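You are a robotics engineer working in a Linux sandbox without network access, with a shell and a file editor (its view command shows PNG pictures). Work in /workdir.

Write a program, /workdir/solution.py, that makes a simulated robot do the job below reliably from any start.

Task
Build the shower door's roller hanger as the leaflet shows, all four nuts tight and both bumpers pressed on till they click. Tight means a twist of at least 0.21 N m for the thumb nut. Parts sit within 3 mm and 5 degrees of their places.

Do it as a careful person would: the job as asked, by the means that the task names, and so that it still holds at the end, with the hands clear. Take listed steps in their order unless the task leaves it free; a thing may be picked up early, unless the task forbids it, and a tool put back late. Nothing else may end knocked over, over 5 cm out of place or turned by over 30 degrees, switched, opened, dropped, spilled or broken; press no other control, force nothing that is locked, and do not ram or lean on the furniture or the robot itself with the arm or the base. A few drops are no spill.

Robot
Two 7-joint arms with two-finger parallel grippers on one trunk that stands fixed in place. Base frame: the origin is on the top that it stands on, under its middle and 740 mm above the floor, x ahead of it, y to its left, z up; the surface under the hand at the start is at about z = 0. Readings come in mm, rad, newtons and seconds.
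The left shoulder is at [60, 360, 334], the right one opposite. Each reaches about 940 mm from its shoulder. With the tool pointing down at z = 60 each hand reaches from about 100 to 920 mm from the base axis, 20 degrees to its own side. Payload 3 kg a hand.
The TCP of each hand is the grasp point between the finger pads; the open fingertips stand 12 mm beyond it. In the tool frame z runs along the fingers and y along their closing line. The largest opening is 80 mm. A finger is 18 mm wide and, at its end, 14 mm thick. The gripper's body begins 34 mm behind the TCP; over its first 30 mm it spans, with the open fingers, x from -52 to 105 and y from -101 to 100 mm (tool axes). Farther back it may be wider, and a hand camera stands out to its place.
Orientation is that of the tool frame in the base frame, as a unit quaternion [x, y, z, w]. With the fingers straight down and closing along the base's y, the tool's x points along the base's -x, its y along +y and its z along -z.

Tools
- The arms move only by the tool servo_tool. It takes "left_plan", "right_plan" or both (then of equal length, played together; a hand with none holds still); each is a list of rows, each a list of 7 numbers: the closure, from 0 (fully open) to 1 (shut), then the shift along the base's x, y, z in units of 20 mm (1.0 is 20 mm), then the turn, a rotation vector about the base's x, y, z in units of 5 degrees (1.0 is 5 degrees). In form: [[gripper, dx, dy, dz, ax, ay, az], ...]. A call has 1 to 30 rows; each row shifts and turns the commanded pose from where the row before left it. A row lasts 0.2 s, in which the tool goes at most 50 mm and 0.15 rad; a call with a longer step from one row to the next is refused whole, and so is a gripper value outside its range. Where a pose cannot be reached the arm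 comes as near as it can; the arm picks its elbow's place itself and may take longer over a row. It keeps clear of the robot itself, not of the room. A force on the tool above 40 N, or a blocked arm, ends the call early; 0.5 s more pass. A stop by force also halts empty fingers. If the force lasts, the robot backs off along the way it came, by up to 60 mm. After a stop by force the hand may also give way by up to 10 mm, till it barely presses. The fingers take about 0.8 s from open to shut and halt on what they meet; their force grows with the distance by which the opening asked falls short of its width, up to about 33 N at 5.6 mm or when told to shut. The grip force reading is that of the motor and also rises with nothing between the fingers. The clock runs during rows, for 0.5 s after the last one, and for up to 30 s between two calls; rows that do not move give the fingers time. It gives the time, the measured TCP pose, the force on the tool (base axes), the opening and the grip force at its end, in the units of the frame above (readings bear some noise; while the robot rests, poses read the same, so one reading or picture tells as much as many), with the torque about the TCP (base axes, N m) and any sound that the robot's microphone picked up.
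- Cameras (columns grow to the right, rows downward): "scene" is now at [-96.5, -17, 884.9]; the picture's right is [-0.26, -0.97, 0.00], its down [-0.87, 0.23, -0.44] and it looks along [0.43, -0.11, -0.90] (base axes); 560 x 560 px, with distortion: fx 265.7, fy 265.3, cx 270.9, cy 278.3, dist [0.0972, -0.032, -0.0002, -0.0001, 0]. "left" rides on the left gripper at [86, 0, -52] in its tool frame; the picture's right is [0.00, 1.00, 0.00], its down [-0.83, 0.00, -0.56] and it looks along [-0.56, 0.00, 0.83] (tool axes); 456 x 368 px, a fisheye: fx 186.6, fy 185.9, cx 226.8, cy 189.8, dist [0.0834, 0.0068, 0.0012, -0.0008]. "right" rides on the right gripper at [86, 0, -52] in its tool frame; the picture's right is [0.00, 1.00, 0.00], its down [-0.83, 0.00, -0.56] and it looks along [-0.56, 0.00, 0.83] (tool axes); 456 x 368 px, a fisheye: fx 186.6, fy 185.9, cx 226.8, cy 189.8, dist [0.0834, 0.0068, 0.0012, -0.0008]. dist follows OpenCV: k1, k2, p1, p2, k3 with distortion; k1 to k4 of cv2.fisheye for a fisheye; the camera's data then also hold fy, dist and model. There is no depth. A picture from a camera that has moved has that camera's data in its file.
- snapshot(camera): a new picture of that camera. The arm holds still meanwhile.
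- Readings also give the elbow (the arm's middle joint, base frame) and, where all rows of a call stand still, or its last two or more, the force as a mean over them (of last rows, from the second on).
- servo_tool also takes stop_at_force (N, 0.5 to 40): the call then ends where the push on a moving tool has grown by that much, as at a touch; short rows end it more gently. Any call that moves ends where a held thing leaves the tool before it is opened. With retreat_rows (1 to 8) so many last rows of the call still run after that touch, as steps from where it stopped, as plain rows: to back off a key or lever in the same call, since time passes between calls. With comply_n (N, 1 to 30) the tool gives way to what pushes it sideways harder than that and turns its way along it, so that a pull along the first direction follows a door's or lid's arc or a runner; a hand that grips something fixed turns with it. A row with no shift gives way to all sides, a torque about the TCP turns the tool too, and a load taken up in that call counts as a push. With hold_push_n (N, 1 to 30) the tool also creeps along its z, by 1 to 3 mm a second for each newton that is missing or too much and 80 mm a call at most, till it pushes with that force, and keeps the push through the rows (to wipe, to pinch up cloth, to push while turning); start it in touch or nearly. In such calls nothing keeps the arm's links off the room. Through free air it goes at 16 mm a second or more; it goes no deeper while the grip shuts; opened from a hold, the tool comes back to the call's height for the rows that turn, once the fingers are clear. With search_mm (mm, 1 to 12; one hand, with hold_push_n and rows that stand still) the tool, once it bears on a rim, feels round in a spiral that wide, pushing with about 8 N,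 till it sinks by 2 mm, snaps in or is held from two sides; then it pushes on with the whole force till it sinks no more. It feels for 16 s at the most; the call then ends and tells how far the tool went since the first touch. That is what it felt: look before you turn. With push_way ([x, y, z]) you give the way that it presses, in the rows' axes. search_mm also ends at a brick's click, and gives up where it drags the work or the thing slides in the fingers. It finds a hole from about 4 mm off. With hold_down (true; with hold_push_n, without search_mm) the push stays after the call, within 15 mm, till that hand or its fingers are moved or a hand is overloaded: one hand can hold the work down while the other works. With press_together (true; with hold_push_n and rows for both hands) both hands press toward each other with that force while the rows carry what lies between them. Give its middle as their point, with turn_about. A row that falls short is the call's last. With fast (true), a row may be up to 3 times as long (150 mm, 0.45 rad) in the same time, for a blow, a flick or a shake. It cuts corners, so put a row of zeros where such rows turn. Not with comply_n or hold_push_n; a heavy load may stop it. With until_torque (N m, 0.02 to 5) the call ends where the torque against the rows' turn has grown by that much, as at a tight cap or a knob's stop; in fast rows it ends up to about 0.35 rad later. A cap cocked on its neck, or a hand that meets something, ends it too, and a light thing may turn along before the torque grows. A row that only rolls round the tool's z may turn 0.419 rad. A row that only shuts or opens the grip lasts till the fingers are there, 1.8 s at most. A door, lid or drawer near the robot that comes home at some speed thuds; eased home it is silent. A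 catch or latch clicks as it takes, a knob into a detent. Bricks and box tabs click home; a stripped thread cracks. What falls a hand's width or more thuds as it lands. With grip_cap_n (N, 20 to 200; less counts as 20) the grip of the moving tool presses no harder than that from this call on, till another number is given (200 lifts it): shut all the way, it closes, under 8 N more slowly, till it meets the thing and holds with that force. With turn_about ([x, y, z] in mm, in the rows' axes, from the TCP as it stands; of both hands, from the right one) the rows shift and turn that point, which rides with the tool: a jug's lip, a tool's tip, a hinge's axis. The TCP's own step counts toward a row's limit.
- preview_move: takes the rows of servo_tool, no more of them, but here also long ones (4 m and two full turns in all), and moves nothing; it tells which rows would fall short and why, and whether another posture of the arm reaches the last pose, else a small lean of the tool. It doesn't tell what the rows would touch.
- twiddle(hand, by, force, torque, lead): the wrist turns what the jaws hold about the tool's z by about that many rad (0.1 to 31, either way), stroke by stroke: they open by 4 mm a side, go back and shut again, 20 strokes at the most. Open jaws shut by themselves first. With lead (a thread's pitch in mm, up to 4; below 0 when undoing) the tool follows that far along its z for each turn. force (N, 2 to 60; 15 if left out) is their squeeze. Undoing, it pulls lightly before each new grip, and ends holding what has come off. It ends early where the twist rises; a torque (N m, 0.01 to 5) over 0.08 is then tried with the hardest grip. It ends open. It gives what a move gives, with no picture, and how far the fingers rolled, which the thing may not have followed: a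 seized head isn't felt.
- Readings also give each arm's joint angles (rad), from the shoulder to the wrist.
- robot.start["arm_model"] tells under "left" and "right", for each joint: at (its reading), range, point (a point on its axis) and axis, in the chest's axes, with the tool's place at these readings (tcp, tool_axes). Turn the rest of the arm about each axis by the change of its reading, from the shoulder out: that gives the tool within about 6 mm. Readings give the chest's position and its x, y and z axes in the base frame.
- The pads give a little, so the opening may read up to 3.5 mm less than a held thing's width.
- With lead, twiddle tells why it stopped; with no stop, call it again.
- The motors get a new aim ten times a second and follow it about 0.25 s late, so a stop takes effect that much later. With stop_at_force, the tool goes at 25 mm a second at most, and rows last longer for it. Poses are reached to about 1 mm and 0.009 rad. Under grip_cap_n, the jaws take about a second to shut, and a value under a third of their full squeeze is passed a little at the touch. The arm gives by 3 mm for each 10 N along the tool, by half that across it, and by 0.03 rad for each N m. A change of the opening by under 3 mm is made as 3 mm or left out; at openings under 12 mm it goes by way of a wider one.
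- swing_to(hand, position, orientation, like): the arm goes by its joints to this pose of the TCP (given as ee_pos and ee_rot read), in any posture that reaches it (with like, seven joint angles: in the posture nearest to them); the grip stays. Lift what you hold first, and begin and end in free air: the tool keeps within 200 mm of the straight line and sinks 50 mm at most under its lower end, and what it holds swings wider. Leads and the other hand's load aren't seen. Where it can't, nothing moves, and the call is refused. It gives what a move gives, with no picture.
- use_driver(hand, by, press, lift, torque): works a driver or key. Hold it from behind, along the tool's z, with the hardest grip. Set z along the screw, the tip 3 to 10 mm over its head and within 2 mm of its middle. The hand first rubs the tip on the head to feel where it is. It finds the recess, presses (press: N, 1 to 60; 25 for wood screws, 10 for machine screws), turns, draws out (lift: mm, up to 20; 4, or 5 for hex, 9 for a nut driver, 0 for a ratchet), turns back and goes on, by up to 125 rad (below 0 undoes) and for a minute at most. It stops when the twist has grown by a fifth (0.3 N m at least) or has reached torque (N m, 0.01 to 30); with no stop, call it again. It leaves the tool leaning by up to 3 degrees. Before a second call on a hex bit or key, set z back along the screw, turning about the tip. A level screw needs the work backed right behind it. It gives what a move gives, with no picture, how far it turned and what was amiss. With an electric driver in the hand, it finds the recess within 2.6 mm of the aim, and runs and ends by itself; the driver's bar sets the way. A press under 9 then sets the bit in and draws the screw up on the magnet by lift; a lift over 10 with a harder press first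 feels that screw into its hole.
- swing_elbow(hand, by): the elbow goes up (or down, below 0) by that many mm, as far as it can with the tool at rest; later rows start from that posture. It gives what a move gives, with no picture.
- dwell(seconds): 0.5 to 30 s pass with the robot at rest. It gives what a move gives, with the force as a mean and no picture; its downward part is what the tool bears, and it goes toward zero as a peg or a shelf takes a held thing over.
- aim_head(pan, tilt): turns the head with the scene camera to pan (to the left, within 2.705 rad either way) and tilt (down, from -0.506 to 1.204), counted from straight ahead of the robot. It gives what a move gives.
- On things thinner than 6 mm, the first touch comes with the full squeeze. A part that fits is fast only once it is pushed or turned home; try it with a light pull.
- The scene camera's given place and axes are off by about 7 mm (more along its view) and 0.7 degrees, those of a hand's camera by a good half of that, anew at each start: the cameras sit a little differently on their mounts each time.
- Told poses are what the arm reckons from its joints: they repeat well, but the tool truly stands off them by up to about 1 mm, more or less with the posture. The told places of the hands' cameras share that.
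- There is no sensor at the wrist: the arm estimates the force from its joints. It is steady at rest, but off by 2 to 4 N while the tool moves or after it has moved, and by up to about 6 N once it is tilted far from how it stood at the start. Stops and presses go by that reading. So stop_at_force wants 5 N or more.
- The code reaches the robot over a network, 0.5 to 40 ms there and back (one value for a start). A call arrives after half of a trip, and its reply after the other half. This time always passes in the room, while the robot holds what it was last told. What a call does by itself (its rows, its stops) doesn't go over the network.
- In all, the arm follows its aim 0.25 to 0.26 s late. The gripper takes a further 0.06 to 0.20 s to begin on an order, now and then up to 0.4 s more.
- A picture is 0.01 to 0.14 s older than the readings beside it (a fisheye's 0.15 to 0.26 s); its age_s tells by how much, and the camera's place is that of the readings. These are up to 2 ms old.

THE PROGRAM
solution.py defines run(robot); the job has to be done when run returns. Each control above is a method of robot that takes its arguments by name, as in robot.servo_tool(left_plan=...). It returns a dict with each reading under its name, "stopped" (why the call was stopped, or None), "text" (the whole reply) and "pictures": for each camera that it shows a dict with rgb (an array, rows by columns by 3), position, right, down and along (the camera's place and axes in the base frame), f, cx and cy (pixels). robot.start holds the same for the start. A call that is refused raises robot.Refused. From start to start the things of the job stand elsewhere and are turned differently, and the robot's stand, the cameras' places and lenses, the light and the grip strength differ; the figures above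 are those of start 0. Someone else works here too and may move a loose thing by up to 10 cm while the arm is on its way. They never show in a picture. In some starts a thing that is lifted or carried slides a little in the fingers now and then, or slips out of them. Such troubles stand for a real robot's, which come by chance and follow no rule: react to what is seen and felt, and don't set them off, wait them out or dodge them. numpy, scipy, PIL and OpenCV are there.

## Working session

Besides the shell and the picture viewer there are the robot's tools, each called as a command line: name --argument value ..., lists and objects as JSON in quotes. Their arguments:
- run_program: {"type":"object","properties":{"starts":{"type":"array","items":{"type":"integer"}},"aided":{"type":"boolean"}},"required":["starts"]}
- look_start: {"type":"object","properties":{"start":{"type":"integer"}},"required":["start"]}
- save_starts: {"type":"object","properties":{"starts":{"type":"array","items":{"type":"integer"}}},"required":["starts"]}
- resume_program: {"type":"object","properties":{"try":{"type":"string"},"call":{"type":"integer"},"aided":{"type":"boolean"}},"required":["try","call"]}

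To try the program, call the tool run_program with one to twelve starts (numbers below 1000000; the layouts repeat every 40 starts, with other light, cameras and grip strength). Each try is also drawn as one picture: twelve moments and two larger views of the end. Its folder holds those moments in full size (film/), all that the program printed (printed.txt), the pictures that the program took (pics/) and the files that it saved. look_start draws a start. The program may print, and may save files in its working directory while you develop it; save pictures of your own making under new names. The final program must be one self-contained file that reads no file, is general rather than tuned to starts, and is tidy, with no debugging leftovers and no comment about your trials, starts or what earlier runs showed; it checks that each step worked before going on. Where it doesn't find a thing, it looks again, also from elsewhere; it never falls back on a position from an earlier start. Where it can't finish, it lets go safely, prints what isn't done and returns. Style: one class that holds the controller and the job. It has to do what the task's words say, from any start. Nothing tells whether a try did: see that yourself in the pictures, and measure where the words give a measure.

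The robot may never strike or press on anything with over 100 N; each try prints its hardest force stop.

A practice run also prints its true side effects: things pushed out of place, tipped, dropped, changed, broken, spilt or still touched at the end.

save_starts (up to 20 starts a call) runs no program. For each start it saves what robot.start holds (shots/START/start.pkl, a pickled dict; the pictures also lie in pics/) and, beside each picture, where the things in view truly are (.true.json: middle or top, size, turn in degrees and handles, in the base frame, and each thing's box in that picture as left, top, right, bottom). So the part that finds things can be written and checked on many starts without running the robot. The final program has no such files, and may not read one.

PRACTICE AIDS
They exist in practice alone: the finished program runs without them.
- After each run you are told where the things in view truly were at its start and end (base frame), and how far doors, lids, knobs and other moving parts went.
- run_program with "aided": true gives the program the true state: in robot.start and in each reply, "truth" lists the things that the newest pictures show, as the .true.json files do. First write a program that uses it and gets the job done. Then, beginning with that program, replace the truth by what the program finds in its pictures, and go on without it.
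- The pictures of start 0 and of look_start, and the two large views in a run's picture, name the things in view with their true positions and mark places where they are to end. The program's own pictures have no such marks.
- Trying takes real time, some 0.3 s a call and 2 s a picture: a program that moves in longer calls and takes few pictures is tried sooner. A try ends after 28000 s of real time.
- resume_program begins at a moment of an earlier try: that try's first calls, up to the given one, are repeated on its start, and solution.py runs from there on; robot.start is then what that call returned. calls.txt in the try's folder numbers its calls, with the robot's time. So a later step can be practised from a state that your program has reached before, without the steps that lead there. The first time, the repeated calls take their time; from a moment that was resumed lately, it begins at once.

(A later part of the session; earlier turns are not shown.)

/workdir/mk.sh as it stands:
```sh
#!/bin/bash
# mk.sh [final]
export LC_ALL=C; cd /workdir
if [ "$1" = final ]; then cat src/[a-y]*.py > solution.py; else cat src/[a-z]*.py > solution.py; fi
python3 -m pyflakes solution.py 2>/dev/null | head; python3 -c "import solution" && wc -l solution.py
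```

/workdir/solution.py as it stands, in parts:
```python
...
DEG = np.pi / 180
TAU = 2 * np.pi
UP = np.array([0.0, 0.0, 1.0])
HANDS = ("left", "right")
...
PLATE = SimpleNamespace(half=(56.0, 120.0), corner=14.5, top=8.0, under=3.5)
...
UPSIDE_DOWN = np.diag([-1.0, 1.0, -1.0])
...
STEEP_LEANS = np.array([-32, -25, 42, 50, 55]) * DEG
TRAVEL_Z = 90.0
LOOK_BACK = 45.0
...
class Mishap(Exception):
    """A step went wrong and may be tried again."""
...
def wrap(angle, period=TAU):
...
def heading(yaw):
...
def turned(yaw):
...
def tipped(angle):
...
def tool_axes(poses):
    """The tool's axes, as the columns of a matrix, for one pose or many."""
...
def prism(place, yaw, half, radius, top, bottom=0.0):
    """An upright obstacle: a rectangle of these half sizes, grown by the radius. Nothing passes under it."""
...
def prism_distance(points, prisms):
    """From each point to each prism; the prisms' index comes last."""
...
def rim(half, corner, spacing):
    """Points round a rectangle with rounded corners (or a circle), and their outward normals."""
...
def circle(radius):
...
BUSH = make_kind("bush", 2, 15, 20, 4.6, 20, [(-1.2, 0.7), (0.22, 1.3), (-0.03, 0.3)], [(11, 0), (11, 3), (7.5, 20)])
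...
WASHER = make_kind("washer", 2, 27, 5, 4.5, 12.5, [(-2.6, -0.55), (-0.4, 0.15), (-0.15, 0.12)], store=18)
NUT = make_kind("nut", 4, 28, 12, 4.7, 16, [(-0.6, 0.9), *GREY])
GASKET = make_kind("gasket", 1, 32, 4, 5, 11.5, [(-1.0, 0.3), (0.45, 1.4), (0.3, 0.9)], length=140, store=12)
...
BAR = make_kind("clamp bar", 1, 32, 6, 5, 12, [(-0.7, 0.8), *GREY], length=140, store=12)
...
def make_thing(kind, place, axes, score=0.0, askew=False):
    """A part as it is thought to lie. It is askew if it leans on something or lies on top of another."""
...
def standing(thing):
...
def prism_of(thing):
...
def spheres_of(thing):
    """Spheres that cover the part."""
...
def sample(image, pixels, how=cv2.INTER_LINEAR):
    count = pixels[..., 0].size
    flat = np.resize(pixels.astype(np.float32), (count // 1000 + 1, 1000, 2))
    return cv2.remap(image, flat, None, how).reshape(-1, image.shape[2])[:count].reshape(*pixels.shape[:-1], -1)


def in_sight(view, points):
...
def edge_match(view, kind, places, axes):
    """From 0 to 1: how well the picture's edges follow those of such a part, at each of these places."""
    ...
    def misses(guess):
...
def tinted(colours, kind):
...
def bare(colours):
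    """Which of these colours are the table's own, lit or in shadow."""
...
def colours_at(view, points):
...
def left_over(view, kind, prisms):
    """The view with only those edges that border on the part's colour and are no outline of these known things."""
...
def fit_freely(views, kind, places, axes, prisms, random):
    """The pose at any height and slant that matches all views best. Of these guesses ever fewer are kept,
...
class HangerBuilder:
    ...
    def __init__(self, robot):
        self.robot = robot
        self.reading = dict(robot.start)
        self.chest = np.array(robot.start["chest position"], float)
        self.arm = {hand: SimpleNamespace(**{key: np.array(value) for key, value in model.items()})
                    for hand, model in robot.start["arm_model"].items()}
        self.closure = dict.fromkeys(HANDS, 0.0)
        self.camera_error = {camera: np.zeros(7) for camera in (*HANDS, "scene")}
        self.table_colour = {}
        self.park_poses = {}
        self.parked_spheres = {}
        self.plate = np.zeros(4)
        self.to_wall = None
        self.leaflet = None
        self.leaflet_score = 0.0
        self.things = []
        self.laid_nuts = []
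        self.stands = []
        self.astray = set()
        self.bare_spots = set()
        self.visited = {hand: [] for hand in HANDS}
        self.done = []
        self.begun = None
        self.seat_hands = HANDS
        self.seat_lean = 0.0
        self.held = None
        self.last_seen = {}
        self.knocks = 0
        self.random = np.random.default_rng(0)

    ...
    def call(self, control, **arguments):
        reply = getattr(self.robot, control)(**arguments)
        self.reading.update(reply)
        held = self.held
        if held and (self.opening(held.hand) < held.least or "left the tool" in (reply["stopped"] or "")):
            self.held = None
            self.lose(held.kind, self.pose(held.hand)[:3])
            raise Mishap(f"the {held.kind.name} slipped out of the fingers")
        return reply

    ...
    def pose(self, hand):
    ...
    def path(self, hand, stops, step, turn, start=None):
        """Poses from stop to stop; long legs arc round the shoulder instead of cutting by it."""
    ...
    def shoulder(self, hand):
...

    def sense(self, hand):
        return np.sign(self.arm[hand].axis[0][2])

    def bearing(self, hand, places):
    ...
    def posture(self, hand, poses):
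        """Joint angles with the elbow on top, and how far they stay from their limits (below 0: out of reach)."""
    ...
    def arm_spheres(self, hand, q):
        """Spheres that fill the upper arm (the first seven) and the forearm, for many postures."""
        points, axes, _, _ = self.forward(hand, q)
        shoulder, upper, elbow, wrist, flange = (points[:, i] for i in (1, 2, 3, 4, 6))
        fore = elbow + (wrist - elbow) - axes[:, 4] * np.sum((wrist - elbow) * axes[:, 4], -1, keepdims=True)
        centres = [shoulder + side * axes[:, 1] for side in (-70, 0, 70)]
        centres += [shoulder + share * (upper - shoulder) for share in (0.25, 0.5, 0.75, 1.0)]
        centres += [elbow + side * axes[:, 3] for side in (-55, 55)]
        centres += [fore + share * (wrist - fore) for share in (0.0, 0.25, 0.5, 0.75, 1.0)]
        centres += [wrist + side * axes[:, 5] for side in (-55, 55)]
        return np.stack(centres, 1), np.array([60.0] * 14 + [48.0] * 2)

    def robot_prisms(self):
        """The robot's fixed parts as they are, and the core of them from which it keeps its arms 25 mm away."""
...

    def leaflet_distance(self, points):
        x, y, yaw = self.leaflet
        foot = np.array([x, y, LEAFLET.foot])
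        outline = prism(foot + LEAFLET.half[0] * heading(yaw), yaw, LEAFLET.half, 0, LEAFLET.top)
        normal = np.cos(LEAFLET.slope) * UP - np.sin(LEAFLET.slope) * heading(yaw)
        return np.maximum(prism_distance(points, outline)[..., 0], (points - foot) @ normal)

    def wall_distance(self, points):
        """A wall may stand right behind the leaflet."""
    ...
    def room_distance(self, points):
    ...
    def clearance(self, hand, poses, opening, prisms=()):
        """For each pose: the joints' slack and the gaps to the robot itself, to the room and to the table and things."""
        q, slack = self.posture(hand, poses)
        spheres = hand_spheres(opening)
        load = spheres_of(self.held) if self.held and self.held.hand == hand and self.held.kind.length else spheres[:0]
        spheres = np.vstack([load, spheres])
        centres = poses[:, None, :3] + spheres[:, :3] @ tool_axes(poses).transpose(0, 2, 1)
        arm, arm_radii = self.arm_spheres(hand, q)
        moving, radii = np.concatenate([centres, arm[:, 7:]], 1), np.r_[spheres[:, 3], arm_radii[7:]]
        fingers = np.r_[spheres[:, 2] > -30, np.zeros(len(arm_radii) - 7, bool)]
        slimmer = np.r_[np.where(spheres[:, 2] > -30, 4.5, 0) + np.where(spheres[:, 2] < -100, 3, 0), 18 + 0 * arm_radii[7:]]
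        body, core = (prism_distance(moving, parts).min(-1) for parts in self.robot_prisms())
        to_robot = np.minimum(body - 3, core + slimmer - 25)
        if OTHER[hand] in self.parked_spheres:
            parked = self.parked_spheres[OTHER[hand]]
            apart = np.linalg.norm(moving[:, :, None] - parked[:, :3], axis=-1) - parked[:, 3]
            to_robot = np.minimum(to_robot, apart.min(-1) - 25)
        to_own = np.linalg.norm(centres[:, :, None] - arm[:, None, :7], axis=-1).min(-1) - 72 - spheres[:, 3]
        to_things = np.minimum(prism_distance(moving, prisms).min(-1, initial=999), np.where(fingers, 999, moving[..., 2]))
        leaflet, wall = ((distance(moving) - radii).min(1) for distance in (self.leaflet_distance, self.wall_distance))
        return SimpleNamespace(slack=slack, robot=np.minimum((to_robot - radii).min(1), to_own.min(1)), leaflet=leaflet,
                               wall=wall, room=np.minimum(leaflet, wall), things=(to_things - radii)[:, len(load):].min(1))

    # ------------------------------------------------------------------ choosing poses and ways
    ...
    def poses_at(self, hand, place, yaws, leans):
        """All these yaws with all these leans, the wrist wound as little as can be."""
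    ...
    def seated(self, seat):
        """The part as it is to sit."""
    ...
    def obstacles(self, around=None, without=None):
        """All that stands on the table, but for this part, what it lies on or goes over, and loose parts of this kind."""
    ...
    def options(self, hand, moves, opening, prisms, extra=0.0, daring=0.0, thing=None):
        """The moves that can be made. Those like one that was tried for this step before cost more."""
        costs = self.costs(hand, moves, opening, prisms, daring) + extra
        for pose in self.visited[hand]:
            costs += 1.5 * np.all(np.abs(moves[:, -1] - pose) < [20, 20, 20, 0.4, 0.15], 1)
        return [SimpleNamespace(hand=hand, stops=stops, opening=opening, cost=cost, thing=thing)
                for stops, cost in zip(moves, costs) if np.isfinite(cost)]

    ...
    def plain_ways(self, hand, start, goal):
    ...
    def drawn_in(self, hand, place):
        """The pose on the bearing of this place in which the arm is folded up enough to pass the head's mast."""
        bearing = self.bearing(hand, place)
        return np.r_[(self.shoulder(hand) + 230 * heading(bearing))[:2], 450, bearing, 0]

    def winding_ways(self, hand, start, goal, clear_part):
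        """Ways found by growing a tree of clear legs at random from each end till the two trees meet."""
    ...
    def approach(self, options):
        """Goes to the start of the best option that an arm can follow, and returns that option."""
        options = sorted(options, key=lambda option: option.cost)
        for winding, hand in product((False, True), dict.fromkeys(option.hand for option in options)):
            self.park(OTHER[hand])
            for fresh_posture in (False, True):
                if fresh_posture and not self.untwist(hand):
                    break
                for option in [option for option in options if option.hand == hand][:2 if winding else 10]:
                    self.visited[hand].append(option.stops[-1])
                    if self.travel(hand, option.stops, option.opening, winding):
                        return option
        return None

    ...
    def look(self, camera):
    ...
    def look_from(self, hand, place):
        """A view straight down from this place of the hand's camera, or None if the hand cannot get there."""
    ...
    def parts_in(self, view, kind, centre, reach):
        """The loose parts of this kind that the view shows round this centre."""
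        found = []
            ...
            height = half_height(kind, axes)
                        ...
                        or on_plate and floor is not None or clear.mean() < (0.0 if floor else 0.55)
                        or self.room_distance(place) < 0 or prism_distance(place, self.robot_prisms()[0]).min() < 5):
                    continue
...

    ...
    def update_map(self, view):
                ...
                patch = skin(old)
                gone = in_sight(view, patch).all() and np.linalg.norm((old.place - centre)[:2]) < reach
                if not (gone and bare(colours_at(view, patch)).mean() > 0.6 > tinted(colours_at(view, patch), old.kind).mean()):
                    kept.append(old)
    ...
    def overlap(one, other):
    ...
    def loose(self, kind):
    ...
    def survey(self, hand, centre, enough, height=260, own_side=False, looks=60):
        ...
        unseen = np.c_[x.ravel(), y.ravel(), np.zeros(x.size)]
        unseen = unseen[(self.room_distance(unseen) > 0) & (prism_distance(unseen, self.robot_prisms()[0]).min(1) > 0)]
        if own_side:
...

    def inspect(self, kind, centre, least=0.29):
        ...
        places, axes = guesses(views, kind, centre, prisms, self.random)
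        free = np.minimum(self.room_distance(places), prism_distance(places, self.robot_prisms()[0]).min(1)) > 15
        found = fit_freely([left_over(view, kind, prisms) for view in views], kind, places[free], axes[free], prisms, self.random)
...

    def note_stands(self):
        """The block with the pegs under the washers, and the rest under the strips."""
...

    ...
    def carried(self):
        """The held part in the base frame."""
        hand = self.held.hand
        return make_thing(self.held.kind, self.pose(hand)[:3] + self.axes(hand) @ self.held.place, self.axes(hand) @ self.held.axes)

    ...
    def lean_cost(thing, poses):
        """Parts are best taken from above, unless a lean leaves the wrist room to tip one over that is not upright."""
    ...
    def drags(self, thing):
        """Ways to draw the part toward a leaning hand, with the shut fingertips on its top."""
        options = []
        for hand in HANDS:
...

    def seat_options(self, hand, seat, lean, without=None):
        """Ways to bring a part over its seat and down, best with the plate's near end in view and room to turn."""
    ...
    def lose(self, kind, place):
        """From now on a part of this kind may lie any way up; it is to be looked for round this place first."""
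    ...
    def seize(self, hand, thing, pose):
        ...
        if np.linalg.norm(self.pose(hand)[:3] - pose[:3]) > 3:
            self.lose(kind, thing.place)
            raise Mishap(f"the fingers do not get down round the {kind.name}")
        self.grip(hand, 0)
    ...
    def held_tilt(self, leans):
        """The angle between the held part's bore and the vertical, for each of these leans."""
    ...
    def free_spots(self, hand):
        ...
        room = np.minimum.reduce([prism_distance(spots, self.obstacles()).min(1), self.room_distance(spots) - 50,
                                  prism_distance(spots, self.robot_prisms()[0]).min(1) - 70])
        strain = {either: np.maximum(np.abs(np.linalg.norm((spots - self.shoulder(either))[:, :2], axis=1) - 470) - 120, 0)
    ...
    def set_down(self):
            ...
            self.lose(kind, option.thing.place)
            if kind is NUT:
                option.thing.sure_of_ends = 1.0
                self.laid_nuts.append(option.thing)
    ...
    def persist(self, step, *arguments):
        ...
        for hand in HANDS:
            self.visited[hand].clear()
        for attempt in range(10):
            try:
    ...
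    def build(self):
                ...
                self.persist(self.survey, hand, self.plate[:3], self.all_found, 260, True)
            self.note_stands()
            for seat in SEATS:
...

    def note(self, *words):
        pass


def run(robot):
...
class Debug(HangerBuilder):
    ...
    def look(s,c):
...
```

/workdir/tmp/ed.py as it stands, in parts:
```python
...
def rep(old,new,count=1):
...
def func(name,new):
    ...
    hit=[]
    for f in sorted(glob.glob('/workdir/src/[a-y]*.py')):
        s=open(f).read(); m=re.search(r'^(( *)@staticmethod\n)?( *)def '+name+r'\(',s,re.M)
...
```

```bash
cd /workdir && cat > tmp/e40.py <<'EOF'
import sys,re; sys.path.insert(0,'tmp')
from ed import *
rep('''.reshape(*pixels.shape[:-1], -1)''','''.reshape(*pixels.shape[:-1], image.shape[2])''')
rep('''        for pose in self.visited[hand]:
            costs += 1.5 * np.all(''','''        for pose, penalty in self.tried[hand]:
            costs += penalty * np.all(''')
rep('self.visited[hand].append(option.stops[-1])','self.tried[hand].append((option.stops[-1], 1.5))')
rep('self.visited = {hand','self.tried = {hand')
rep('self.visited[hand].clear()','self.tried[hand].clear()')
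rep('''            self.lose(kind, thing.place)
            raise Mishap(f"the fingers do not get down''','''            self.tried[hand].append((pose, 5.0))
            self.lose(kind, thing.place)
            raise Mishap(f"the fingers do not get down''')
rep('for attempt in range(10):','for attempt in range(14):')
rep('def note_stands','def map_stands'); rep('self.note_stands()','self.map_stands()')
rep('''
    def note(self, *words):
        pass
''','')
import glob
for f in sorted(glob.glob('src/[a-y]*.py')):
    s=open(f).read(); t=re.sub(r'^ *self\.note\(.*\n','',s,flags=re.M)
    if t!=s: open(f,'w').write(t)
EOF
python3 tmp/e40.py && ./mk.sh final && grep -n "note\|visited" solution.py; awk 'length>125{print FILENAME":"FNR": "length}' src/[a-y]*.py | wc -l; awk 'length>120' solution.py | wc -l;  awk '{print length}' solution.py | sort -n | tail -5; tail -12 solution.py
```

```text
1819 solution.py
1119:        """Whether the colour and the hole bear out what the edges suggest; notes which end of a bumper is the open one."""
24
63
132
132
133
134
136
            print("The roller hanger is built.")
        except (Mishap, self.robot.Refused) as mishap:
            print(f"Giving up: {mishap}. Not done: " + ", ".join(seat.name for seat in SEATS[len(self.done):]) + ".")
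        if self.park_poses:
            try:
                self.withdraw()
            except (Mishap, self.robot.Refused) as mishap:
                print(f"The hands are not out of the way: {mishap}.")


def run(robot):
    HangerBuilder(robot).build()
```

```bash
cd /workdir && cat > tmp/unused.py <<'EOF'
import ast,re,collections
src=open('solution.py').read(); tree=ast.parse(src)
names=collections.Counter(re.findall(r'[A-Za-z_]\w*',src))
for n in ast.walk(tree):
    if isinstance(n,(ast.FunctionDef,ast.ClassDef)) and names[n.name]<2: print('unused def',n.name)
for n in tree.body:
    if isinstance(n,ast.Assign):
        for t in ast.walk(n.targets[0]):
            if isinstance(t,ast.Name) and names[t.id]<2: print('unused const',t.id)
    if isinstance(n,(ast.Import,ast.ImportFrom)):
        for a in n.names:
            if names[(a.asname or a.name)]<2: print('unused import',a.name)
for f in ast.walk(tree):
    if isinstance(f,ast.FunctionDef):
        st={x.id for x in ast.walk(f) if isinstance(x,ast.Name) and isinstance(x.ctx,ast.Store)}|{a.arg for a in f.args.args}
        ld={x.id for x in ast.walk(f) if isinstance(x,ast.Name) and isinstance(x.ctx,ast.Load)}
        u=st-ld-{'_','self'}
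        if u: print(f.name,'unused',u)
st={x.attr for x in ast.walk(tree) if isinstance(x,ast.Attribute) and isinstance(x.ctx,ast.Store)}|{k.arg for c in ast.walk(tree) if isinstance(c,ast.Call) and getattr(c.func,'id','')=='SimpleNamespace' for k in c.keywords if k.arg}
ld={x.attr for x in ast.walk(tree) if isinstance(x,ast.Attribute) and isinstance(x.ctx,ast.Load)}
print('attrs never read',st-ld)
EOF
python3 tmp/unused.py; awk 'length>120{print FNR": "$0}' solution.py
```

```text
unused def run
unused def __init__
arm_spheres unused {'flange'}
attrs never read set()
113:     whole += [(92, 0, -64, 19), (60, 0, -82, 9), (45, 45, -135, 28), (0, 0, -145, 46), (0, 0, -190, 48), (0, 0, -235, 50)]
169:     flanks = [(side * width / 2, z - height / 2) for z in np.arange(3, height - 2, 2.5) for side in (1, -1) if not length]
171:                            tint=np.array(tint).T, length=length, holes_at=holes_at, blind=blind, one_way=bool(taper > 0),
201:     return SimpleNamespace(kind=kind, place=place, axes=axes, score=score, askew=askew, distance=np.inf, sure_of_ends=0.0)
260:     """Which of these prisms lie under the part's middle; the plate and the low stands count even if it hangs over them."""
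314:     return cv2.remap(image, flat, None, how).reshape(-1, image.shape[2])[:count].reshape(*pixels.shape[:-1], image.shape[2])
359:     """Near each point: the pixel where it turns from dark to light outward, the border's normal and whether there is one."""
393:     sides = np.vstack([rim(PLATE.half, PLATE.corner, 5)[1][found] for _, _, found in borders])[np.abs(misses(best)) < 0.7]
406:     """Where weighted boxes (x, y, half sizes, weight) gather the most of a top view's feature: score and (x, y, yaw)."""
476:         boxes = [(0, 0, 70, 16, 1.0), (0, 23, 70, 5, -0.35), (0, -23, 70, 5, -0.35), (77, 0, 5, 16, -0.15), (-77, 0, 5, 16, -0.15)]
507:     cloud = cloud[(prism_distance(cloud, prisms).min(1) > 0) & (np.sum([in_sight(view, cloud) for view in views], 0) > 1)]
526:         return np.mean([edge_match(view, kind, places, axes) for view in views], 0) - 0.05 * np.maximum(sunk, 0) - 0.2 * slant
536:         axes = np.repeat(axes[best], tries, 0) @ Rotation.from_rotvec((jolts[..., 3:] / levers).reshape(-1, 3)).as_matrix()
541:     return make_thing(kind, place, axes if axes[2, 2] > 0 or kind.one_way else axes @ UPSIDE_DOWN, scores.max(), askew=True)
616:         cramped = self.leaflet is not None and self.wall_distance(self.shoulder(hand)) < 400 and len(rows) > 1 and not options
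726:         body = [prism((0, 0), 0, (0, 0), 50, 45), prism((10, 0), 0, (40, 20), 5, 110), prism((-20, 0), 0, (10, 0), 22, 900)]
750:         """For each pose: the joints' slack and the gaps to the robot itself, to the room and to the table and things."""
759:         slimmer = np.r_[np.where(spheres[:, 2] > -30, 4.5, 0) + np.where(spheres[:, 2] < -100, 3, 0), 18 + 0 * arm_radii[7:]]
767:         to_things = np.minimum(prism_distance(moving, prisms).min(-1, initial=999), np.where(fingers, 999, moving[..., 2]))
770:                                wall=wall, room=np.minimum(leaflet, wall), things=(to_things - radii)[:, len(load):].min(1))
792:         return prism(self.plate, self.plate[3], np.array(PLATE.half) - PLATE.corner, PLATE.corner, PLATE.top, PLATE.under)
795:         """All that stands on the table, but for this part, what it lies on or goes over, and loose parts of this kind."""
798:         parts = [thing for thing in self.things if thing.kind is not without] + [self.seated(seat) for seat in self.done]
839:         for stops in chain(self.plain_ways(hand, start, goal), self.winding_ways(hand, start, goal, clear_part) if winding else ()):
850:                 ring = [np.r_[(self.shoulder(hand) + radius * heading(self.bearing(hand, end)))[:2], height, end[3], end[4] / 2]
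947:             for bearing, radius, height in ((90, 480, 300), (65, 480, 300), (0, 300, 620), (-30, 300, 620), (-60, 300, 620)):
948:                 pose = np.r_[(self.shoulder(hand) + radius * heading(side * bearing * DEG))[:2], height, side * bearing * DEG, 0]
965:                 self.call("swing_to", hand=hand, position=goal[:3].tolist(), like=self.posture(hand, goal[None])[0][0].tolist(),
991:         options = self.options(hand, poses[:, None], opening, self.obstacles(), 0.3 * np.abs(poses[:, 3] - self.pose(hand)[3]))
992:         return self.look(hand) if options and self.approach(sorted(options, key=lambda option: option.cost)[:4]) else None
1046:         """Works out how the hand's camera really sits, from the plate's outline seen with the wrist turned three ways."""
1055:             plate, self.camera_error[hand] = fit_plate(views, self.plate, np.zeros(7), (20, 12, 6, 3, 2), calibrate=True)
1062:         hiding = [spheres_of(self.seated(seat)) for seat in self.done] + ([spheres_of(self.carried())] if self.held else [])
1081:         """How such a part may lie: its axes, the yaws to try and the height of what it lies on (None: table or plate)."""
1086:             ways = [(np.eye(3), [0.0])] + [(UPSIDE_DOWN, [0.0])] * kind.one_way + [(kind.on_side, half_turn)] * (kind.height > 5)
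1099:                 border = place * [1, 1, 0] + (rim((90, 36), 20, 6)[0] @ turned(yaw).T if kind.length else circle(kind.radius + 14)[0])
1114:         if kind is NUT and not standing(thing) and prism_distance(thing.place * [1, 1, 0], self.obstacles(without=kind)[1:]).min() > 18:
1119:         """Whether the colour and the hole bear out what the edges suggest; notes which end of a bumper is the open one."""
1153:                 if not (gone and bare(colours_at(view, patch)).mean() > 0.6 > tinted(colours_at(view, patch), old.kind).mean()):
1163:         self.bare_spots |= set(map(tuple, spots[(bare(colours_at(view, patches)) & in_sight(view, patches)).mean(1) > 0.9]))
1179:         rivals = [thing for thing in self.things if self.overlap(thing, old) and self.merit(thing) > self.merit(by_edges) - 0.08]
1192:         if other.kind is not thing.kind or thing.kind is BUSH or other.sure_of_ends < thing.sure_of_ends or abs(agreement) < 0.7:
1221:         places = places[(self.room_distance(places) > 60) & (prism_distance(places, self.robot_prisms()[0]).min(1) > 70)]
1240:             view = len(views) < 3 and self.look_from(min(HANDS, key=self.parked), np.r_[centre[:2], 190] + 80 * heading(bearing))
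1248:         found = fit_freely([left_over(view, kind, prisms) for view in views], kind, places[free], axes[free], prisms, self.random)
1249:         seen_so = any(np.linalg.norm(thing.place - found.place) < 3.5 and abs(thing.axes[:, 2] @ found.axes[:, 2]) > 0.98
1256:         for parts, half, top in ((self.loose(WASHER), (55, 20), 8), (self.loose(GASKET) + self.loose(BAR), (60, 30), 12)):
1267:         return make_thing(self.held.kind, self.pose(hand)[:3] + self.axes(hand) @ self.held.place, self.axes(hand) @ self.held.axes)
1287:         """Ways to grip the part. In straits: any yaw, a narrower opening, with the very fingertips or a strip off its middle."""
1298:                 extra = 0.2 * np.abs(poses[:, 3] - self.pose(hand)[3]) + 0.5 * abs(off) + 3 * rise + self.lean_cost(thing, poses)
1322:             poses = self.poses_at(hand, np.r_[thing.place[:2], prism_of(thing)[-1]], np.arange(48) * 7.5 * DEG, STEEP_LEANS)
1342:         """Settles which hands are to serve the seat and with what lean. A nut needs an upright hand with room to turn."""
1355:             yield [grip for thing in filter(upright, group) for grip in self.grips(self.seat_hands, thing, [self.seat_lean])]
1442:         self.laid_nuts = [laid for laid in self.laid_nuts if kind is not NUT or np.linalg.norm(thing.place - laid.place) > 40]
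1470:         return known * min(prism_distance(line, self.obstacles()).min(), self.room_distance(line).min() - 30) - thing.kind.radius
1477:         strain = {either: np.maximum(np.abs(np.linalg.norm((spots - self.shoulder(either))[:, :2], axis=1) - 470) - 120, 0)
1480:                  + np.linalg.norm(spots - self.pose(hand)[:3], axis=1) / 20 + np.linalg.norm(spots - self.plate[:3], axis=1) / 15)
1484:         """Ways to set the held part down here: upright if the wrist can tip it so far, else on its side or other end."""
1565:             if self.held.hand in self.seat_hands and self.held_tilt([self.seat_lean])[0] < 3 * DEG and not self.held.doubtful:
1586:             option = self.approach([option for hand in hands for option in self.seat_options(hand, seat, self.seat_lean)])
1668:         """Turns the nut clockwise in long strokes, following its thread, till it stands the twist that makes it tight."""
1709:         scores = edge_match(view, seat.kind, part.place + offsets, part.axes) - (0.01 if seat.kind.length else 0.002) * offsets[:, 2]
1715:         """Takes the held part, which is on its stud, all the way home, lets go of it and makes sure that it sits there."""
```

```bash
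cd /workdir && cp solution.py tmp/before_wrap.py && cat > tmp/e41.py <<'EOF'
import sys,re,glob,textwrap; sys.path.insert(0,'tmp')
from ed import *
def brk(after, indent):
    """Break the one line that holds this text right after it."""
    rep(after+' ', after+'\n'+' '*indent)
rep('''    whole += [(92, 0, -64, 19), (60, 0, -82, 9), (45, 45, -135, 28), (0, 0, -145, 46), (0, 0, -190, 48), (0, 0, -235, 50)]''',
'''    whole += [(92, 0, -64, 19), (60, 0, -82, 9), (45, 45, -135, 28)]
    whole += [(0, 0, -145, 46), (0, 0, -190, 48), (0, 0, -235, 50)]''')
brk('for z in np.arange(3, height - 2, 2.5)',14)
rep('''                           tint=np.array(tint).T, length=length, holes_at=holes_at, blind=blind, one_way=bool(taper > 0),
                           radius=rings[:, 0].max(), rings=rings - [0, height / 2], on_side=tipped(TAU / 4 + taper),
                           points=points - UP * height / 2, tangents=np.cross(UP, outward), sides=sides, ends=ends,
                           flanks=np.array(flanks).reshape(-1, 2))''',
'''                           tint=np.array(tint).T, length=length, holes_at=holes_at, blind=blind,
                           one_way=bool(taper > 0), radius=rings[:, 0].max(), rings=rings - [0, height / 2],
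                           on_side=tipped(TAU / 4 + taper), points=points - UP * height / 2,
                           tangents=np.cross(UP, outward), sides=sides, ends=ends,
                           flanks=np.array(flanks).reshape(-1, 2))''')
brk('score=score, askew=askew,',27)
rep('''    return cv2.remap(image, flat, None, how).reshape(-1, image.shape[2])[:count].reshape(*pixels.shape[:-1], image.shape[2])''',
'''    values = cv2.remap(image, flat, None, how).reshape(-1, image.shape[2])
    return values[:count].reshape(*pixels.shape[:-1], image.shape[2])''')
rep('''for _, _, found in borders])[np.abs(misses(best)) < 0.7]''','''for _, _, found in borders])
    sides = sides[np.abs(misses(best)) < 0.7]''')
brk('(0, -23, 70, 5, -0.35),',17)
rep('''    cloud = cloud[(prism_distance(cloud, prisms).min(1) > 0) & (np.sum([in_sight(view, cloud) for view in views], 0) > 1)]''',
'''    seen_twice = np.sum([in_sight(view, cloud) for view in views], 0) > 1
    cloud = cloud[seen_twice & (prism_distance(cloud, prisms).min(1) > 0)]''')
rep('''        return np.mean([edge_match(view, kind, places, axes) for view in views], 0) - 0.05''','''        match = np.mean([edge_match(view, kind, places, axes) for view in views], 0)
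        return match - 0.05''')
rep('''        axes = np.repeat(axes[best], tries, 0) @ Rotation.from_rotvec((jolts[..., 3:] / levers).reshape(-1, 3)).as_matrix()''',
'''        turns = Rotation.from_rotvec((jolts[..., 3:] / levers).reshape(-1, 3)).as_matrix()
        axes = np.repeat(axes[best], tries, 0) @ turns''')
rep('''    return make_thing(kind, place, axes if axes[2, 2] > 0 or kind.one_way else axes @ UPSIDE_DOWN, scores.max(), askew=True)''',
'''    if axes[2, 2] <= 0 and not kind.one_way:
        axes = axes @ UPSIDE_DOWN
    return make_thing(kind, place, axes, scores.max(), askew=True)''')
rep('''        cramped = self.leaflet is not None and self.wall_distance(self.shoulder(hand)) < 400 and len(rows) > 1 and not options''',
'''        near_wall = self.leaflet is not None and self.wall_distance(self.shoulder(hand)) < 400
        cramped = near_wall and len(rows) > 1 and not options''')
brk('prism((10, 0), 0, (40, 20), 5, 110),',16)
rep('''shoulder, upper, elbow, wrist, flange = (points[:, i] for i in (1, 2, 3, 4, 6))''','''shoulder, upper, elbow, wrist = (points[:, i] for i in (1, 2, 3, 4))''')
brk('np.where(spheres[:, 2] < -100, 3, 0),',24)
brk('.min(-1, initial=999),',31)
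rep('''        return SimpleNamespace(slack=slack, robot=np.minimum((to_robot - radii).min(1), to_own.min(1)), leaflet=leaflet,
                               wall=wall, room=np.minimum(leaflet, wall), things=''','''        return SimpleNamespace(slack=slack, robot=np.minimum((to_robot - radii).min(1), to_own.min(1)),
                               leaflet=leaflet, wall=wall, room=np.minimum(leaflet, wall),
                               things=''')
rep('''        return prism(self.plate, self.plate[3], np.array(PLATE.half) - PLATE.corner, PLATE.corner,''','''        inner = np.array(PLATE.half) - PLATE.corner
        return prism(self.plate, self.plate[3], inner, PLATE.corner,''')
rep('''if thing.kind is not without] + [self.seated(seat) for seat in self.done]''','''if thing.kind is not without]
        parts += [self.seated(seat) for seat in self.done]''')
rep('''        for stops in chain(self.plain_ways(hand, start, goal), self.winding_ways(hand, start, goal, clear_part) if winding else ()):''',
'''        detours = self.winding_ways(hand, start, goal, clear_part) if winding else ()
        for stops in chain(self.plain_ways(hand, start, goal), detours):''')
rep('''    def sense(self, hand):''','''    def round_shoulder(self, hand, bearing, radius):
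        return (self.shoulder(hand) + radius * heading(bearing))[:2]

    def sense(self, hand):''')
rep('(self.shoulder(hand) + radius * heading(self.bearing(hand, end)))[:2]','self.round_shoulder(hand, self.bearing(hand, end), radius)')
rep('(self.shoulder(hand) + 230 * heading(bearing))[:2]','self.round_shoulder(hand, bearing, 230)')
rep('(self.shoulder(hand) + radius * heading(side * bearing * DEG))[:2]','self.round_shoulder(hand, side * bearing * DEG, radius)')
rep('''((90, 480, 300), (65, 480, 300), (0, 300, 620), (-30, 300, 620), (-60, 300, 620)):''','''PARK_PLACES:''')
rep('''TRAVEL_Z = 90.0''','''PARK_PLACES = ((90, 480, 300), (65, 480, 300), (0, 300, 620), (-30, 300, 620), (-60, 300, 620))
TRAVEL_Z = 90.0''')
rep('''position=goal[:3].tolist(), like=self.posture(hand, goal[None])[0][0].tolist(),
                          orientation=Rotation.from_matrix(tool_axes(goal)).as_quat().tolist())''','''position=goal[:3].tolist(),
                          orientation=Rotation.from_matrix(tool_axes(goal)).as_quat().tolist(),
                          like=self.posture(hand, goal[None])[0][0].tolist())''')
rep('''        options = self.options(hand, poses[:, None], opening, self.obstacles(), 0.3 * np.abs(poses[:, 3] - self.pose(hand)[3]))
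        return self.look(hand) if options and self.approach(sorted(options, key=lambda option: option.cost)[:4]) else None''',
'''        extra = 0.3 * np.abs(poses[:, 3] - self.pose(hand)[3])
        options = self.options(hand, poses[:, None], opening, self.obstacles(), extra)
        return self.look(hand) if self.approach(sorted(options, key=lambda option: option.cost)[:4]) else None''')
rep('''np.zeros(7), (20, 12, 6, 3, 2), calibrate=True)''','''np.zeros(7), (20, 12, 6, 3, 2), True)''')
rep('''for seat in self.done] + ([spheres_of(self.carried())] if self.held else [])''','''for seat in self.done]
        if self.held:
            hiding.append(spheres_of(self.carried()))''')
rep('''[(UPSIDE_DOWN, [0.0])] * kind.one_way + [(kind.on_side''','''[(UPSIDE_DOWN, [0.0])] * kind.one_way
            ways += [(kind.on_side''')
rep('''                border = place * [1, 1, 0] + (rim((90, 36), 20, 6)[0] @ turned(yaw).T if kind.length else circle(kind.radius + 14)[0])''',
'''                border = rim((90, 36), 20, 6)[0] @ turned(yaw).T if kind.length else circle(kind.radius + 14)[0]
                border = border + place * [1, 1, 0]''')
rep('''        if kind is NUT and not standing(thing) and prism_distance(thing.place * [1, 1, 0], self.obstacles(without=kind)[1:]).min() > 18:
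            return 0.29''','''        if kind is NUT and not standing(thing):
            if prism_distance(thing.place * [1, 1, 0], self.obstacles(without=kind)[1:]).min() > 18:
                return 0.29''')
rep('''                gone = in_sight(view, patch).all() and np.linalg.norm((old.place - centre)[:2]) < reach
                if not (gone and bare(colours_at(view, patch)).mean() > 0.6 > tinted(colours_at(view, patch), old.kind).mean()):''',
'''                shown = in_sight(view, patch).all() and np.linalg.norm((old.place - centre)[:2]) < reach
                colours = colours_at(view, patch)
                if not (shown and bare(colours).mean() > 0.6 > tinted(colours, old.kind).mean()):''')
rep('''        self.bare_spots |= set(map(tuple, spots[(bare(colours_at(view, patches)) & in_sight(view, patches)).mean(1) > 0.9]))''',
'''        seen_bare = bare(colours_at(view, patches)) & in_sight(view, patches)
        self.bare_spots |= set(map(tuple, spots[seen_bare.mean(1) > 0.9]))''')
rep('''for thing in self.things if self.overlap(thing, old) and self.merit''','''for thing in self.things
                  if self.overlap(thing, old) and self.merit''')
rep('''        if other.kind is not thing.kind or thing.kind is BUSH or other.sure_of_ends < thing.sure_of_ends or abs(agreement) < 0.7:''',
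'''        if (other.kind is not thing.kind or thing.kind is BUSH or other.sure_of_ends < thing.sure_of_ends
                or abs(agreement) < 0.7):''')
rep('''    def leaflet_distance(self, points):''','''    def body_distance(self, points):
        return prism_distance(points, self.robot_prisms()[0]).min(-1)

    def leaflet_distance(self, points):''')
rep('prism_distance(place, self.robot_prisms()[0]).min() < 5','self.body_distance(place) < 5')
rep('prism_distance(unseen, self.robot_prisms()[0]).min(1)','self.body_distance(unseen)')
rep('(prism_distance(places, self.robot_prisms()[0]).min(1) > 70)','(self.body_distance(places) > 70)')
rep('prism_distance(places, self.robot_prisms()[0]).min(1))','self.body_distance(places))')
rep('prism_distance(spots, self.robot_prisms()[0]).min(1)','self.body_distance(spots)')
rep('''            view = len(views) < 3 and self.look_from(min(HANDS, key=self.parked), np.r_[centre[:2], 190] + 80 * heading(bearing))''',
'''            place = np.r_[centre[:2], 190] + 80 * heading(bearing)
            view = len(views) < 3 and self.look_from(min(HANDS, key=self.parked), place)''')
rep('''        found = fit_freely([left_over(view, kind, prisms) for view in views], kind, places[free], axes[free], prisms, self.random)
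        seen_so = any(np.linalg.norm(thing.place - found.place) < 3.5 and abs(thing.axes[:, 2] @ found.axes[:, 2]) > 0.98
                      for thing in self.loose(kind))''','''        views = [left_over(view, kind, prisms) for view in views]
        found = fit_freely(views, kind, places[free], axes[free], prisms, self.random)
        seen_so = any(np.linalg.norm(thing.place - found.place) < 3.5
                      and abs(thing.axes[:, 2] @ found.axes[:, 2]) > 0.98 for thing in self.loose(kind))''')
rep('''        for parts, half, top in ((self.loose(WASHER), (55, 20), 8), (self.loose(GASKET) + self.loose(BAR), (60, 30), 12)):''',
'''        strips = self.loose(GASKET) + self.loose(BAR)
        for parts, half, top in ((self.loose(WASHER), (55, 20), 8), (strips, (60, 30), 12)):''')
rep('''        hand = self.held.hand
        return make_thing(self.held.kind, self.pose(hand)[:3] + self.axes(hand) @ self.held.place, self.axes(hand) @ self.held.axes)''',
'''        held = self.held
        axes = self.axes(held.hand)
        return make_thing(held.kind, self.pose(held.hand)[:3] + axes @ held.place, axes @ held.axes)''')
rep('''0.5 * abs(off) + 3 * rise + self.lean_cost(thing, poses)''','''0.5 * abs(off) + 3 * rise
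                extra += self.lean_cost(thing, poses)''')
rep('''            poses = self.poses_at(hand, np.r_[thing.place[:2], prism_of(thing)[-1]], np.arange''','''            poses = self.poses_at(hand, top, np.arange''')
rep('''with the shut fingertips on its top."""
        options = []''','''with the shut fingertips on its top."""
        top, options = np.r_[thing.place[:2], prism_of(thing)[-1]], []''')
rep('''for thing in filter(upright, group) for grip''','''for thing in filter(upright, group)
                   for grip''')
rep('''        self.laid_nuts = [laid for laid in self.laid_nuts if kind is not NUT or np.linalg.norm(thing.place - laid.place) > 40]''',
'''        if kind is NUT:
            self.laid_nuts = [laid for laid in self.laid_nuts if np.linalg.norm(thing.place - laid.place) > 40]''')
rep('''        return known * min(prism_distance(line, self.obstacles()).min(), self.room_distance(line).min() - 30) - thing.kind.radius''',
'''        gap = min(prism_distance(line, self.obstacles()).min(), self.room_distance(line).min() - 30)
        return known * gap - thing.kind.radius''')
rep('''        strain = {either: np.maximum(np.abs(np.linalg.norm((spots - self.shoulder(either))[:, :2], axis=1) - 470) - 120, 0)
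                  for either in HANDS}
        costs = (np.maximum(80 - room, 0) + strain[hand] / 2 + np.min([strain[either] for either in self.seat_hands], 0)
                 + np.linalg.norm(spots - self.pose(hand)[:3], axis=1) / 20 + np.linalg.norm(spots - self.plate[:3], axis=1) / 15)''',
'''
        def strain(arm):
            return np.maximum(np.abs(np.linalg.norm((spots - self.shoulder(arm))[:, :2], axis=1) - 470) - 120, 0)

        costs = (np.maximum(80 - room, 0) + strain(hand) / 2 + np.min([strain(arm) for arm in self.seat_hands], 0)
                 + np.linalg.norm(spots - self.pose(hand)[:3], axis=1) / 20
                 + np.linalg.norm(spots - self.plate[:3], axis=1) / 15)''')
rep('''            if self.held.hand in self.seat_hands and self.held_tilt([self.seat_lean])[0] < 3 * DEG and not self.held.doubtful:''',
'''            straight = self.held_tilt([self.seat_lean])[0] < 3 * DEG and not self.held.doubtful
            if straight and self.held.hand in self.seat_hands:''')
rep('''self.approach([option for hand in hands for option in self.seat_options(hand, seat, self.seat_lean)])''','''self.approach([way for hand in hands for way in self.seat_options(hand, seat, self.seat_lean)])''')
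rep('''part.place + offsets, part.axes) - (0.01''','''part.place + offsets, part.axes)
        scores -= (0.01''')
# docstrings
for f in sorted(glob.glob('src/[a-y]*.py')):
    out=[]
    for l in open(f).read().split('\n'):
        m=re.match(r'^( *)""".*"""$',l)
        out+= textwrap.wrap(l.strip(),112,initial_indent=m[1],subsequent_indent=m[1]) if m and len(l)>120 else [l]
    open(f,'w').write('\n'.join(out))
EOF
cp -r src tmp/src_040 && python3 tmp/e41.py && ./mk.sh final && python3 tmp/unused.py; awk 'length>120{print FNR": "$0}' solution.py; diff tmp/before_wrap.py solution.py | grep '^>' | cut -c1-150 | head -170
```

```text
1883 solution.py
unused def run
unused def __init__
attrs never read set()
> PARK_PLACES = ((90, 480, 300), (65, 480, 300), (0, 300, 620), (-30, 300, 620), (-60, 300, 620))
>     whole += [(92, 0, -64, 19), (60, 0, -82, 9), (45, 45, -135, 28)]
>     whole += [(0, 0, -145, 46), (0, 0, -190, 48), (0, 0, -235, 50)]
>     flanks = [(side * width / 2, z - height / 2) for z in np.arange(3, height - 2, 2.5)
>               for side in (1, -1) if not length]
>                            tint=np.array(tint).T, length=length, holes_at=holes_at, blind=blind,
>                            one_way=bool(taper > 0), radius=rings[:, 0].max(), rings=rings - [0, height / 2],
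>                            on_side=tipped(TAU / 4 + taper), points=points - UP * height / 2,
>                            tangents=np.cross(UP, outward), sides=sides, ends=ends,
>     return SimpleNamespace(kind=kind, place=place, axes=axes, score=score, askew=askew,
>                            distance=np.inf, sure_of_ends=0.0)
>     """Which of these prisms lie under the part's middle; the plate and the low stands count even if it hangs
>     over them."""
>     values = cv2.remap(image, flat, None, how).reshape(-1, image.shape[2])
>     return values[:count].reshape(*pixels.shape[:-1], image.shape[2])
>     """Near each point: the pixel where it turns from dark to light outward, the border's normal and whether
>     there is one."""
>     sides = np.vstack([rim(PLATE.half, PLATE.corner, 5)[1][found] for _, _, found in borders])
>     sides = sides[np.abs(misses(best)) < 0.7]
>     """Where weighted boxes (x, y, half sizes, weight) gather the most of a top view's feature: score and (x, y,
>     yaw)."""
>         boxes = [(0, 0, 70, 16, 1.0), (0, 23, 70, 5, -0.35), (0, -23, 70, 5, -0.35),
>                  (77, 0, 5, 16, -0.15), (-77, 0, 5, 16, -0.15)]
>     seen_twice = np.sum([in_sight(view, cloud) for view in views], 0) > 1
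>     cloud = cloud[seen_twice & (prism_distance(cloud, prisms).min(1) > 0)]
>         match = np.mean([edge_match(view, kind, places, axes) for view in views], 0)
>         return match - 0.05 * np.maximum(sunk, 0) - 0.2 * slant
>         turns = Rotation.from_rotvec((jolts[..., 3:] / levers).reshape(-1, 3)).as_matrix()
>         axes = np.repeat(axes[best], tries, 0) @ turns
>     if axes[2, 2] <= 0 and not kind.one_way:
>         axes = axes @ UPSIDE_DOWN
>     return make_thing(kind, place, axes, scores.max(), askew=True)
>         near_wall = self.leaflet is not None and self.wall_distance(self.shoulder(hand)) < 400
>         cramped = near_wall and len(rows) > 1 and not options
>     def round_shoulder(self, hand, bearing, radius):
>         return (self.shoulder(hand) + radius * heading(bearing))[:2]
> 
>         shoulder, upper, elbow, wrist = (points[:, i] for i in (1, 2, 3, 4))
>         body = [prism((0, 0), 0, (0, 0), 50, 45), prism((10, 0), 0, (40, 20), 5, 110),
>                 prism((-20, 0), 0, (10, 0), 22, 900)]
>     def body_distance(self, points):
>         return prism_distance(points, self.robot_prisms()[0]).min(-1)
> 
>         """For each pose: the joints' slack and the gaps to the robot itself, to the room and to the table and
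>         things."""
>         slimmer = np.r_[np.where(spheres[:, 2] > -30, 4.5, 0) + np.where(spheres[:, 2] < -100, 3, 0),
>                         18 + 0 * arm_radii[7:]]
>         to_things = np.minimum(prism_distance(moving, prisms).min(-1, initial=999),
>                                np.where(fingers, 999, moving[..., 2]))
>         return SimpleNamespace(slack=slack, robot=np.minimum((to_robot - radii).min(1), to_own.min(1)),
>                                leaflet=leaflet, wall=wall, room=np.minimum(leaflet, wall),
>                                things=(to_things - radii)[:, len(load):].min(1))
>         inner = np.array(PLATE.half) - PLATE.corner
>         return prism(self.plate, self.plate[3], inner, PLATE.corner, PLATE.top, PLATE.under)
>         """All that stands on the table, but for this part, what it lies on or goes over, and loose parts of
>         this kind."""
>         parts = [thing for thing in self.things if thing.kind is not without]
>         parts += [self.seated(seat) for seat in self.done]
>         detours = self.winding_ways(hand, start, goal, clear_part) if winding else ()
>         for stops in chain(self.plain_ways(hand, start, goal), detours):
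>                 ring = [np.r_[self.round_shoulder(hand, self.bearing(hand, end), radius), height, end[3], end[4] / 2]
>         return np.r_[self.round_shoulder(hand, bearing, 230), 450, bearing, 0]
>             for bearing, radius, height in PARK_PLACES:
>                 pose = np.r_[self.round_shoulder(hand, side * bearing * DEG, radius), height, side * bearing * DEG, 0]
>                 self.call("swing_to", hand=hand, position=goal[:3].tolist(),
>                           orientation=Rotation.from_matrix(tool_axes(goal)).as_quat().tolist(),
>                           like=self.posture(hand, goal[None])[0][0].tolist())
>         extra = 0.3 * np.abs(poses[:, 3] - self.pose(hand)[3])
>         options = self.options(hand, poses[:, None], opening, self.obstacles(), extra)
>         return self.look(hand) if self.approach(sorted(options, key=lambda option: option.cost)[:4]) else None
>         """Works out how the hand's camera really sits, from the plate's outline seen with the wrist turned
>         three ways."""
>             plate, self.camera_error[hand] = fit_plate(views, self.plate, np.zeros(7), (20, 12, 6, 3, 2), True)
>         hiding = [spheres_of(self.seated(seat)) for seat in self.done]
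>         if self.held:
>             hiding.append(spheres_of(self.carried()))
>         """How such a part may lie: its axes, the yaws to try and the height of what it lies on (None: table or
>         plate)."""
>             ways = [(np.eye(3), [0.0])] + [(UPSIDE_DOWN, [0.0])] * kind.one_way
>             ways += [(kind.on_side, half_turn)] * (kind.height > 5)
>                 border = rim((90, 36), 20, 6)[0] @ turned(yaw).T if kind.length else circle(kind.radius + 14)[0]
>                 border = border + place * [1, 1, 0]
>                         or self.room_distance(place) < 0 or self.body_distance(place) < 5):
>         if kind is NUT and not standing(thing):
>             if prism_distance(thing.place * [1, 1, 0], self.obstacles(without=kind)[1:]).min() > 18:
>                 return 0.29
>         """Whether the colour and the hole bear out what the edges suggest; notes which end of a bumper is the
>         open one."""
>                 shown = in_sight(view, patch).all() and np.linalg.norm((old.place - centre)[:2]) < reach
>                 colours = colours_at(view, patch)
>                 if not (shown and bare(colours).mean() > 0.6 > tinted(colours, old.kind).mean()):
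>         seen_bare = bare(colours_at(view, patches)) & in_sight(view, patches)
>         self.bare_spots |= set(map(tuple, spots[seen_bare.mean(1) > 0.9]))
>         rivals = [thing for thing in self.things
>                   if self.overlap(thing, old) and self.merit(thing) > self.merit(by_edges) - 0.08]
>         if (other.kind is not thing.kind or thing.kind is BUSH or other.sure_of_ends < thing.sure_of_ends
>                 or abs(agreement) < 0.7):
>         unseen = unseen[(self.room_distance(unseen) > 0) & (self.body_distance(unseen) > 0)]
>         places = places[(self.room_distance(places) > 60) & (self.body_distance(places) > 70)]
>             place = np.r_[centre[:2], 190] + 80 * heading(bearing)
>             view = len(views) < 3 and self.look_from(min(HANDS, key=self.parked), place)
>         free = np.minimum(self.room_distance(places), self.body_distance(places)) > 15
>         views = [left_over(view, kind, prisms) for view in views]
>         found = fit_freely(views, kind, places[free], axes[free], prisms, self.random)
>         seen_so = any(np.linalg.norm(thing.place - found.place) < 3.5
>                       and abs(thing.axes[:, 2] @ found.axes[:, 2]) > 0.98 for thing in self.loose(kind))
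>         strips = self.loose(GASKET) + self.loose(BAR)
>         for parts, half, top in ((self.loose(WASHER), (55, 20), 8), (strips, (60, 30), 12)):
>         held = self.held
>         axes = self.axes(held.hand)
>         return make_thing(held.kind, self.pose(held.hand)[:3] + axes @ held.place, axes @ held.axes)
>         """Ways to grip the part. In straits: any yaw, a narrower opening, with the very fingertips or a strip
>         off its middle."""
>                 extra = 0.2 * np.abs(poses[:, 3] - self.pose(hand)[3]) + 0.5 * abs(off) + 3 * rise
>                 extra += self.lean_cost(thing, poses)
>         top, options = np.r_[thing.place[:2], prism_of(thing)[-1]], []
>             poses = self.poses_at(hand, top, np.arange(48) * 7.5 * DEG, STEEP_LEANS)
>         """Settles which hands are to serve the seat and with what lean. A nut needs an upright hand with room
>         to turn."""
>             yield [grip for thing in filter(upright, group)
>                    for grip in self.grips(self.seat_hands, thing, [self.seat_lean])]
>         if kind is NUT:
>             self.laid_nuts = [laid for laid in self.laid_nuts if np.linalg.norm(thing.place - laid.place) > 40]
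>         gap = min(prism_distance(line, self.obstacles()).min(), self.room_distance(line).min() - 30)
>         return known * gap - thing.kind.radius
>                                   self.body_distance(spots) - 70])
> 
>         def strain(arm):
>             return np.maximum(np.abs(np.linalg.norm((spots - self.shoulder(arm))[:, :2], axis=1) - 470) - 120, 0)
> 
>         costs = (np.maximum(80 - room, 0) + strain(hand) / 2 + np.min([strain(arm) for arm in self.seat_hands], 0)
>                  + np.linalg.norm(spots - self.pose(hand)[:3], axis=1) / 20
>                  + np.linalg.norm(spots - self.plate[:3], axis=1) / 15)
>         """Ways to set the held part down here: upright if the wrist can tip it so far, else on its side or
>         other end."""
>             straight = self.held_tilt([self.seat_lean])[0] < 3 * DEG and not self.held.doubtful
>             if straight and self.held.hand in self.seat_hands:
>             option = self.approach([way for hand in hands for way in self.seat_options(hand, seat, self.seat_lean)])
>         """Turns the nut clockwise in long strokes, following its thread, till it stands the twist that makes it
>         tight."""
>         scores = edge_match(view, seat.kind, part.place + offsets, part.axes)
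>         scores -= (0.01 if seat.kind.length else 0.002) * offsets[:, 2]
>         """Takes the held part, which is on its stud, all the way home, lets go of it and makes sure that it
>         sits there."""
```

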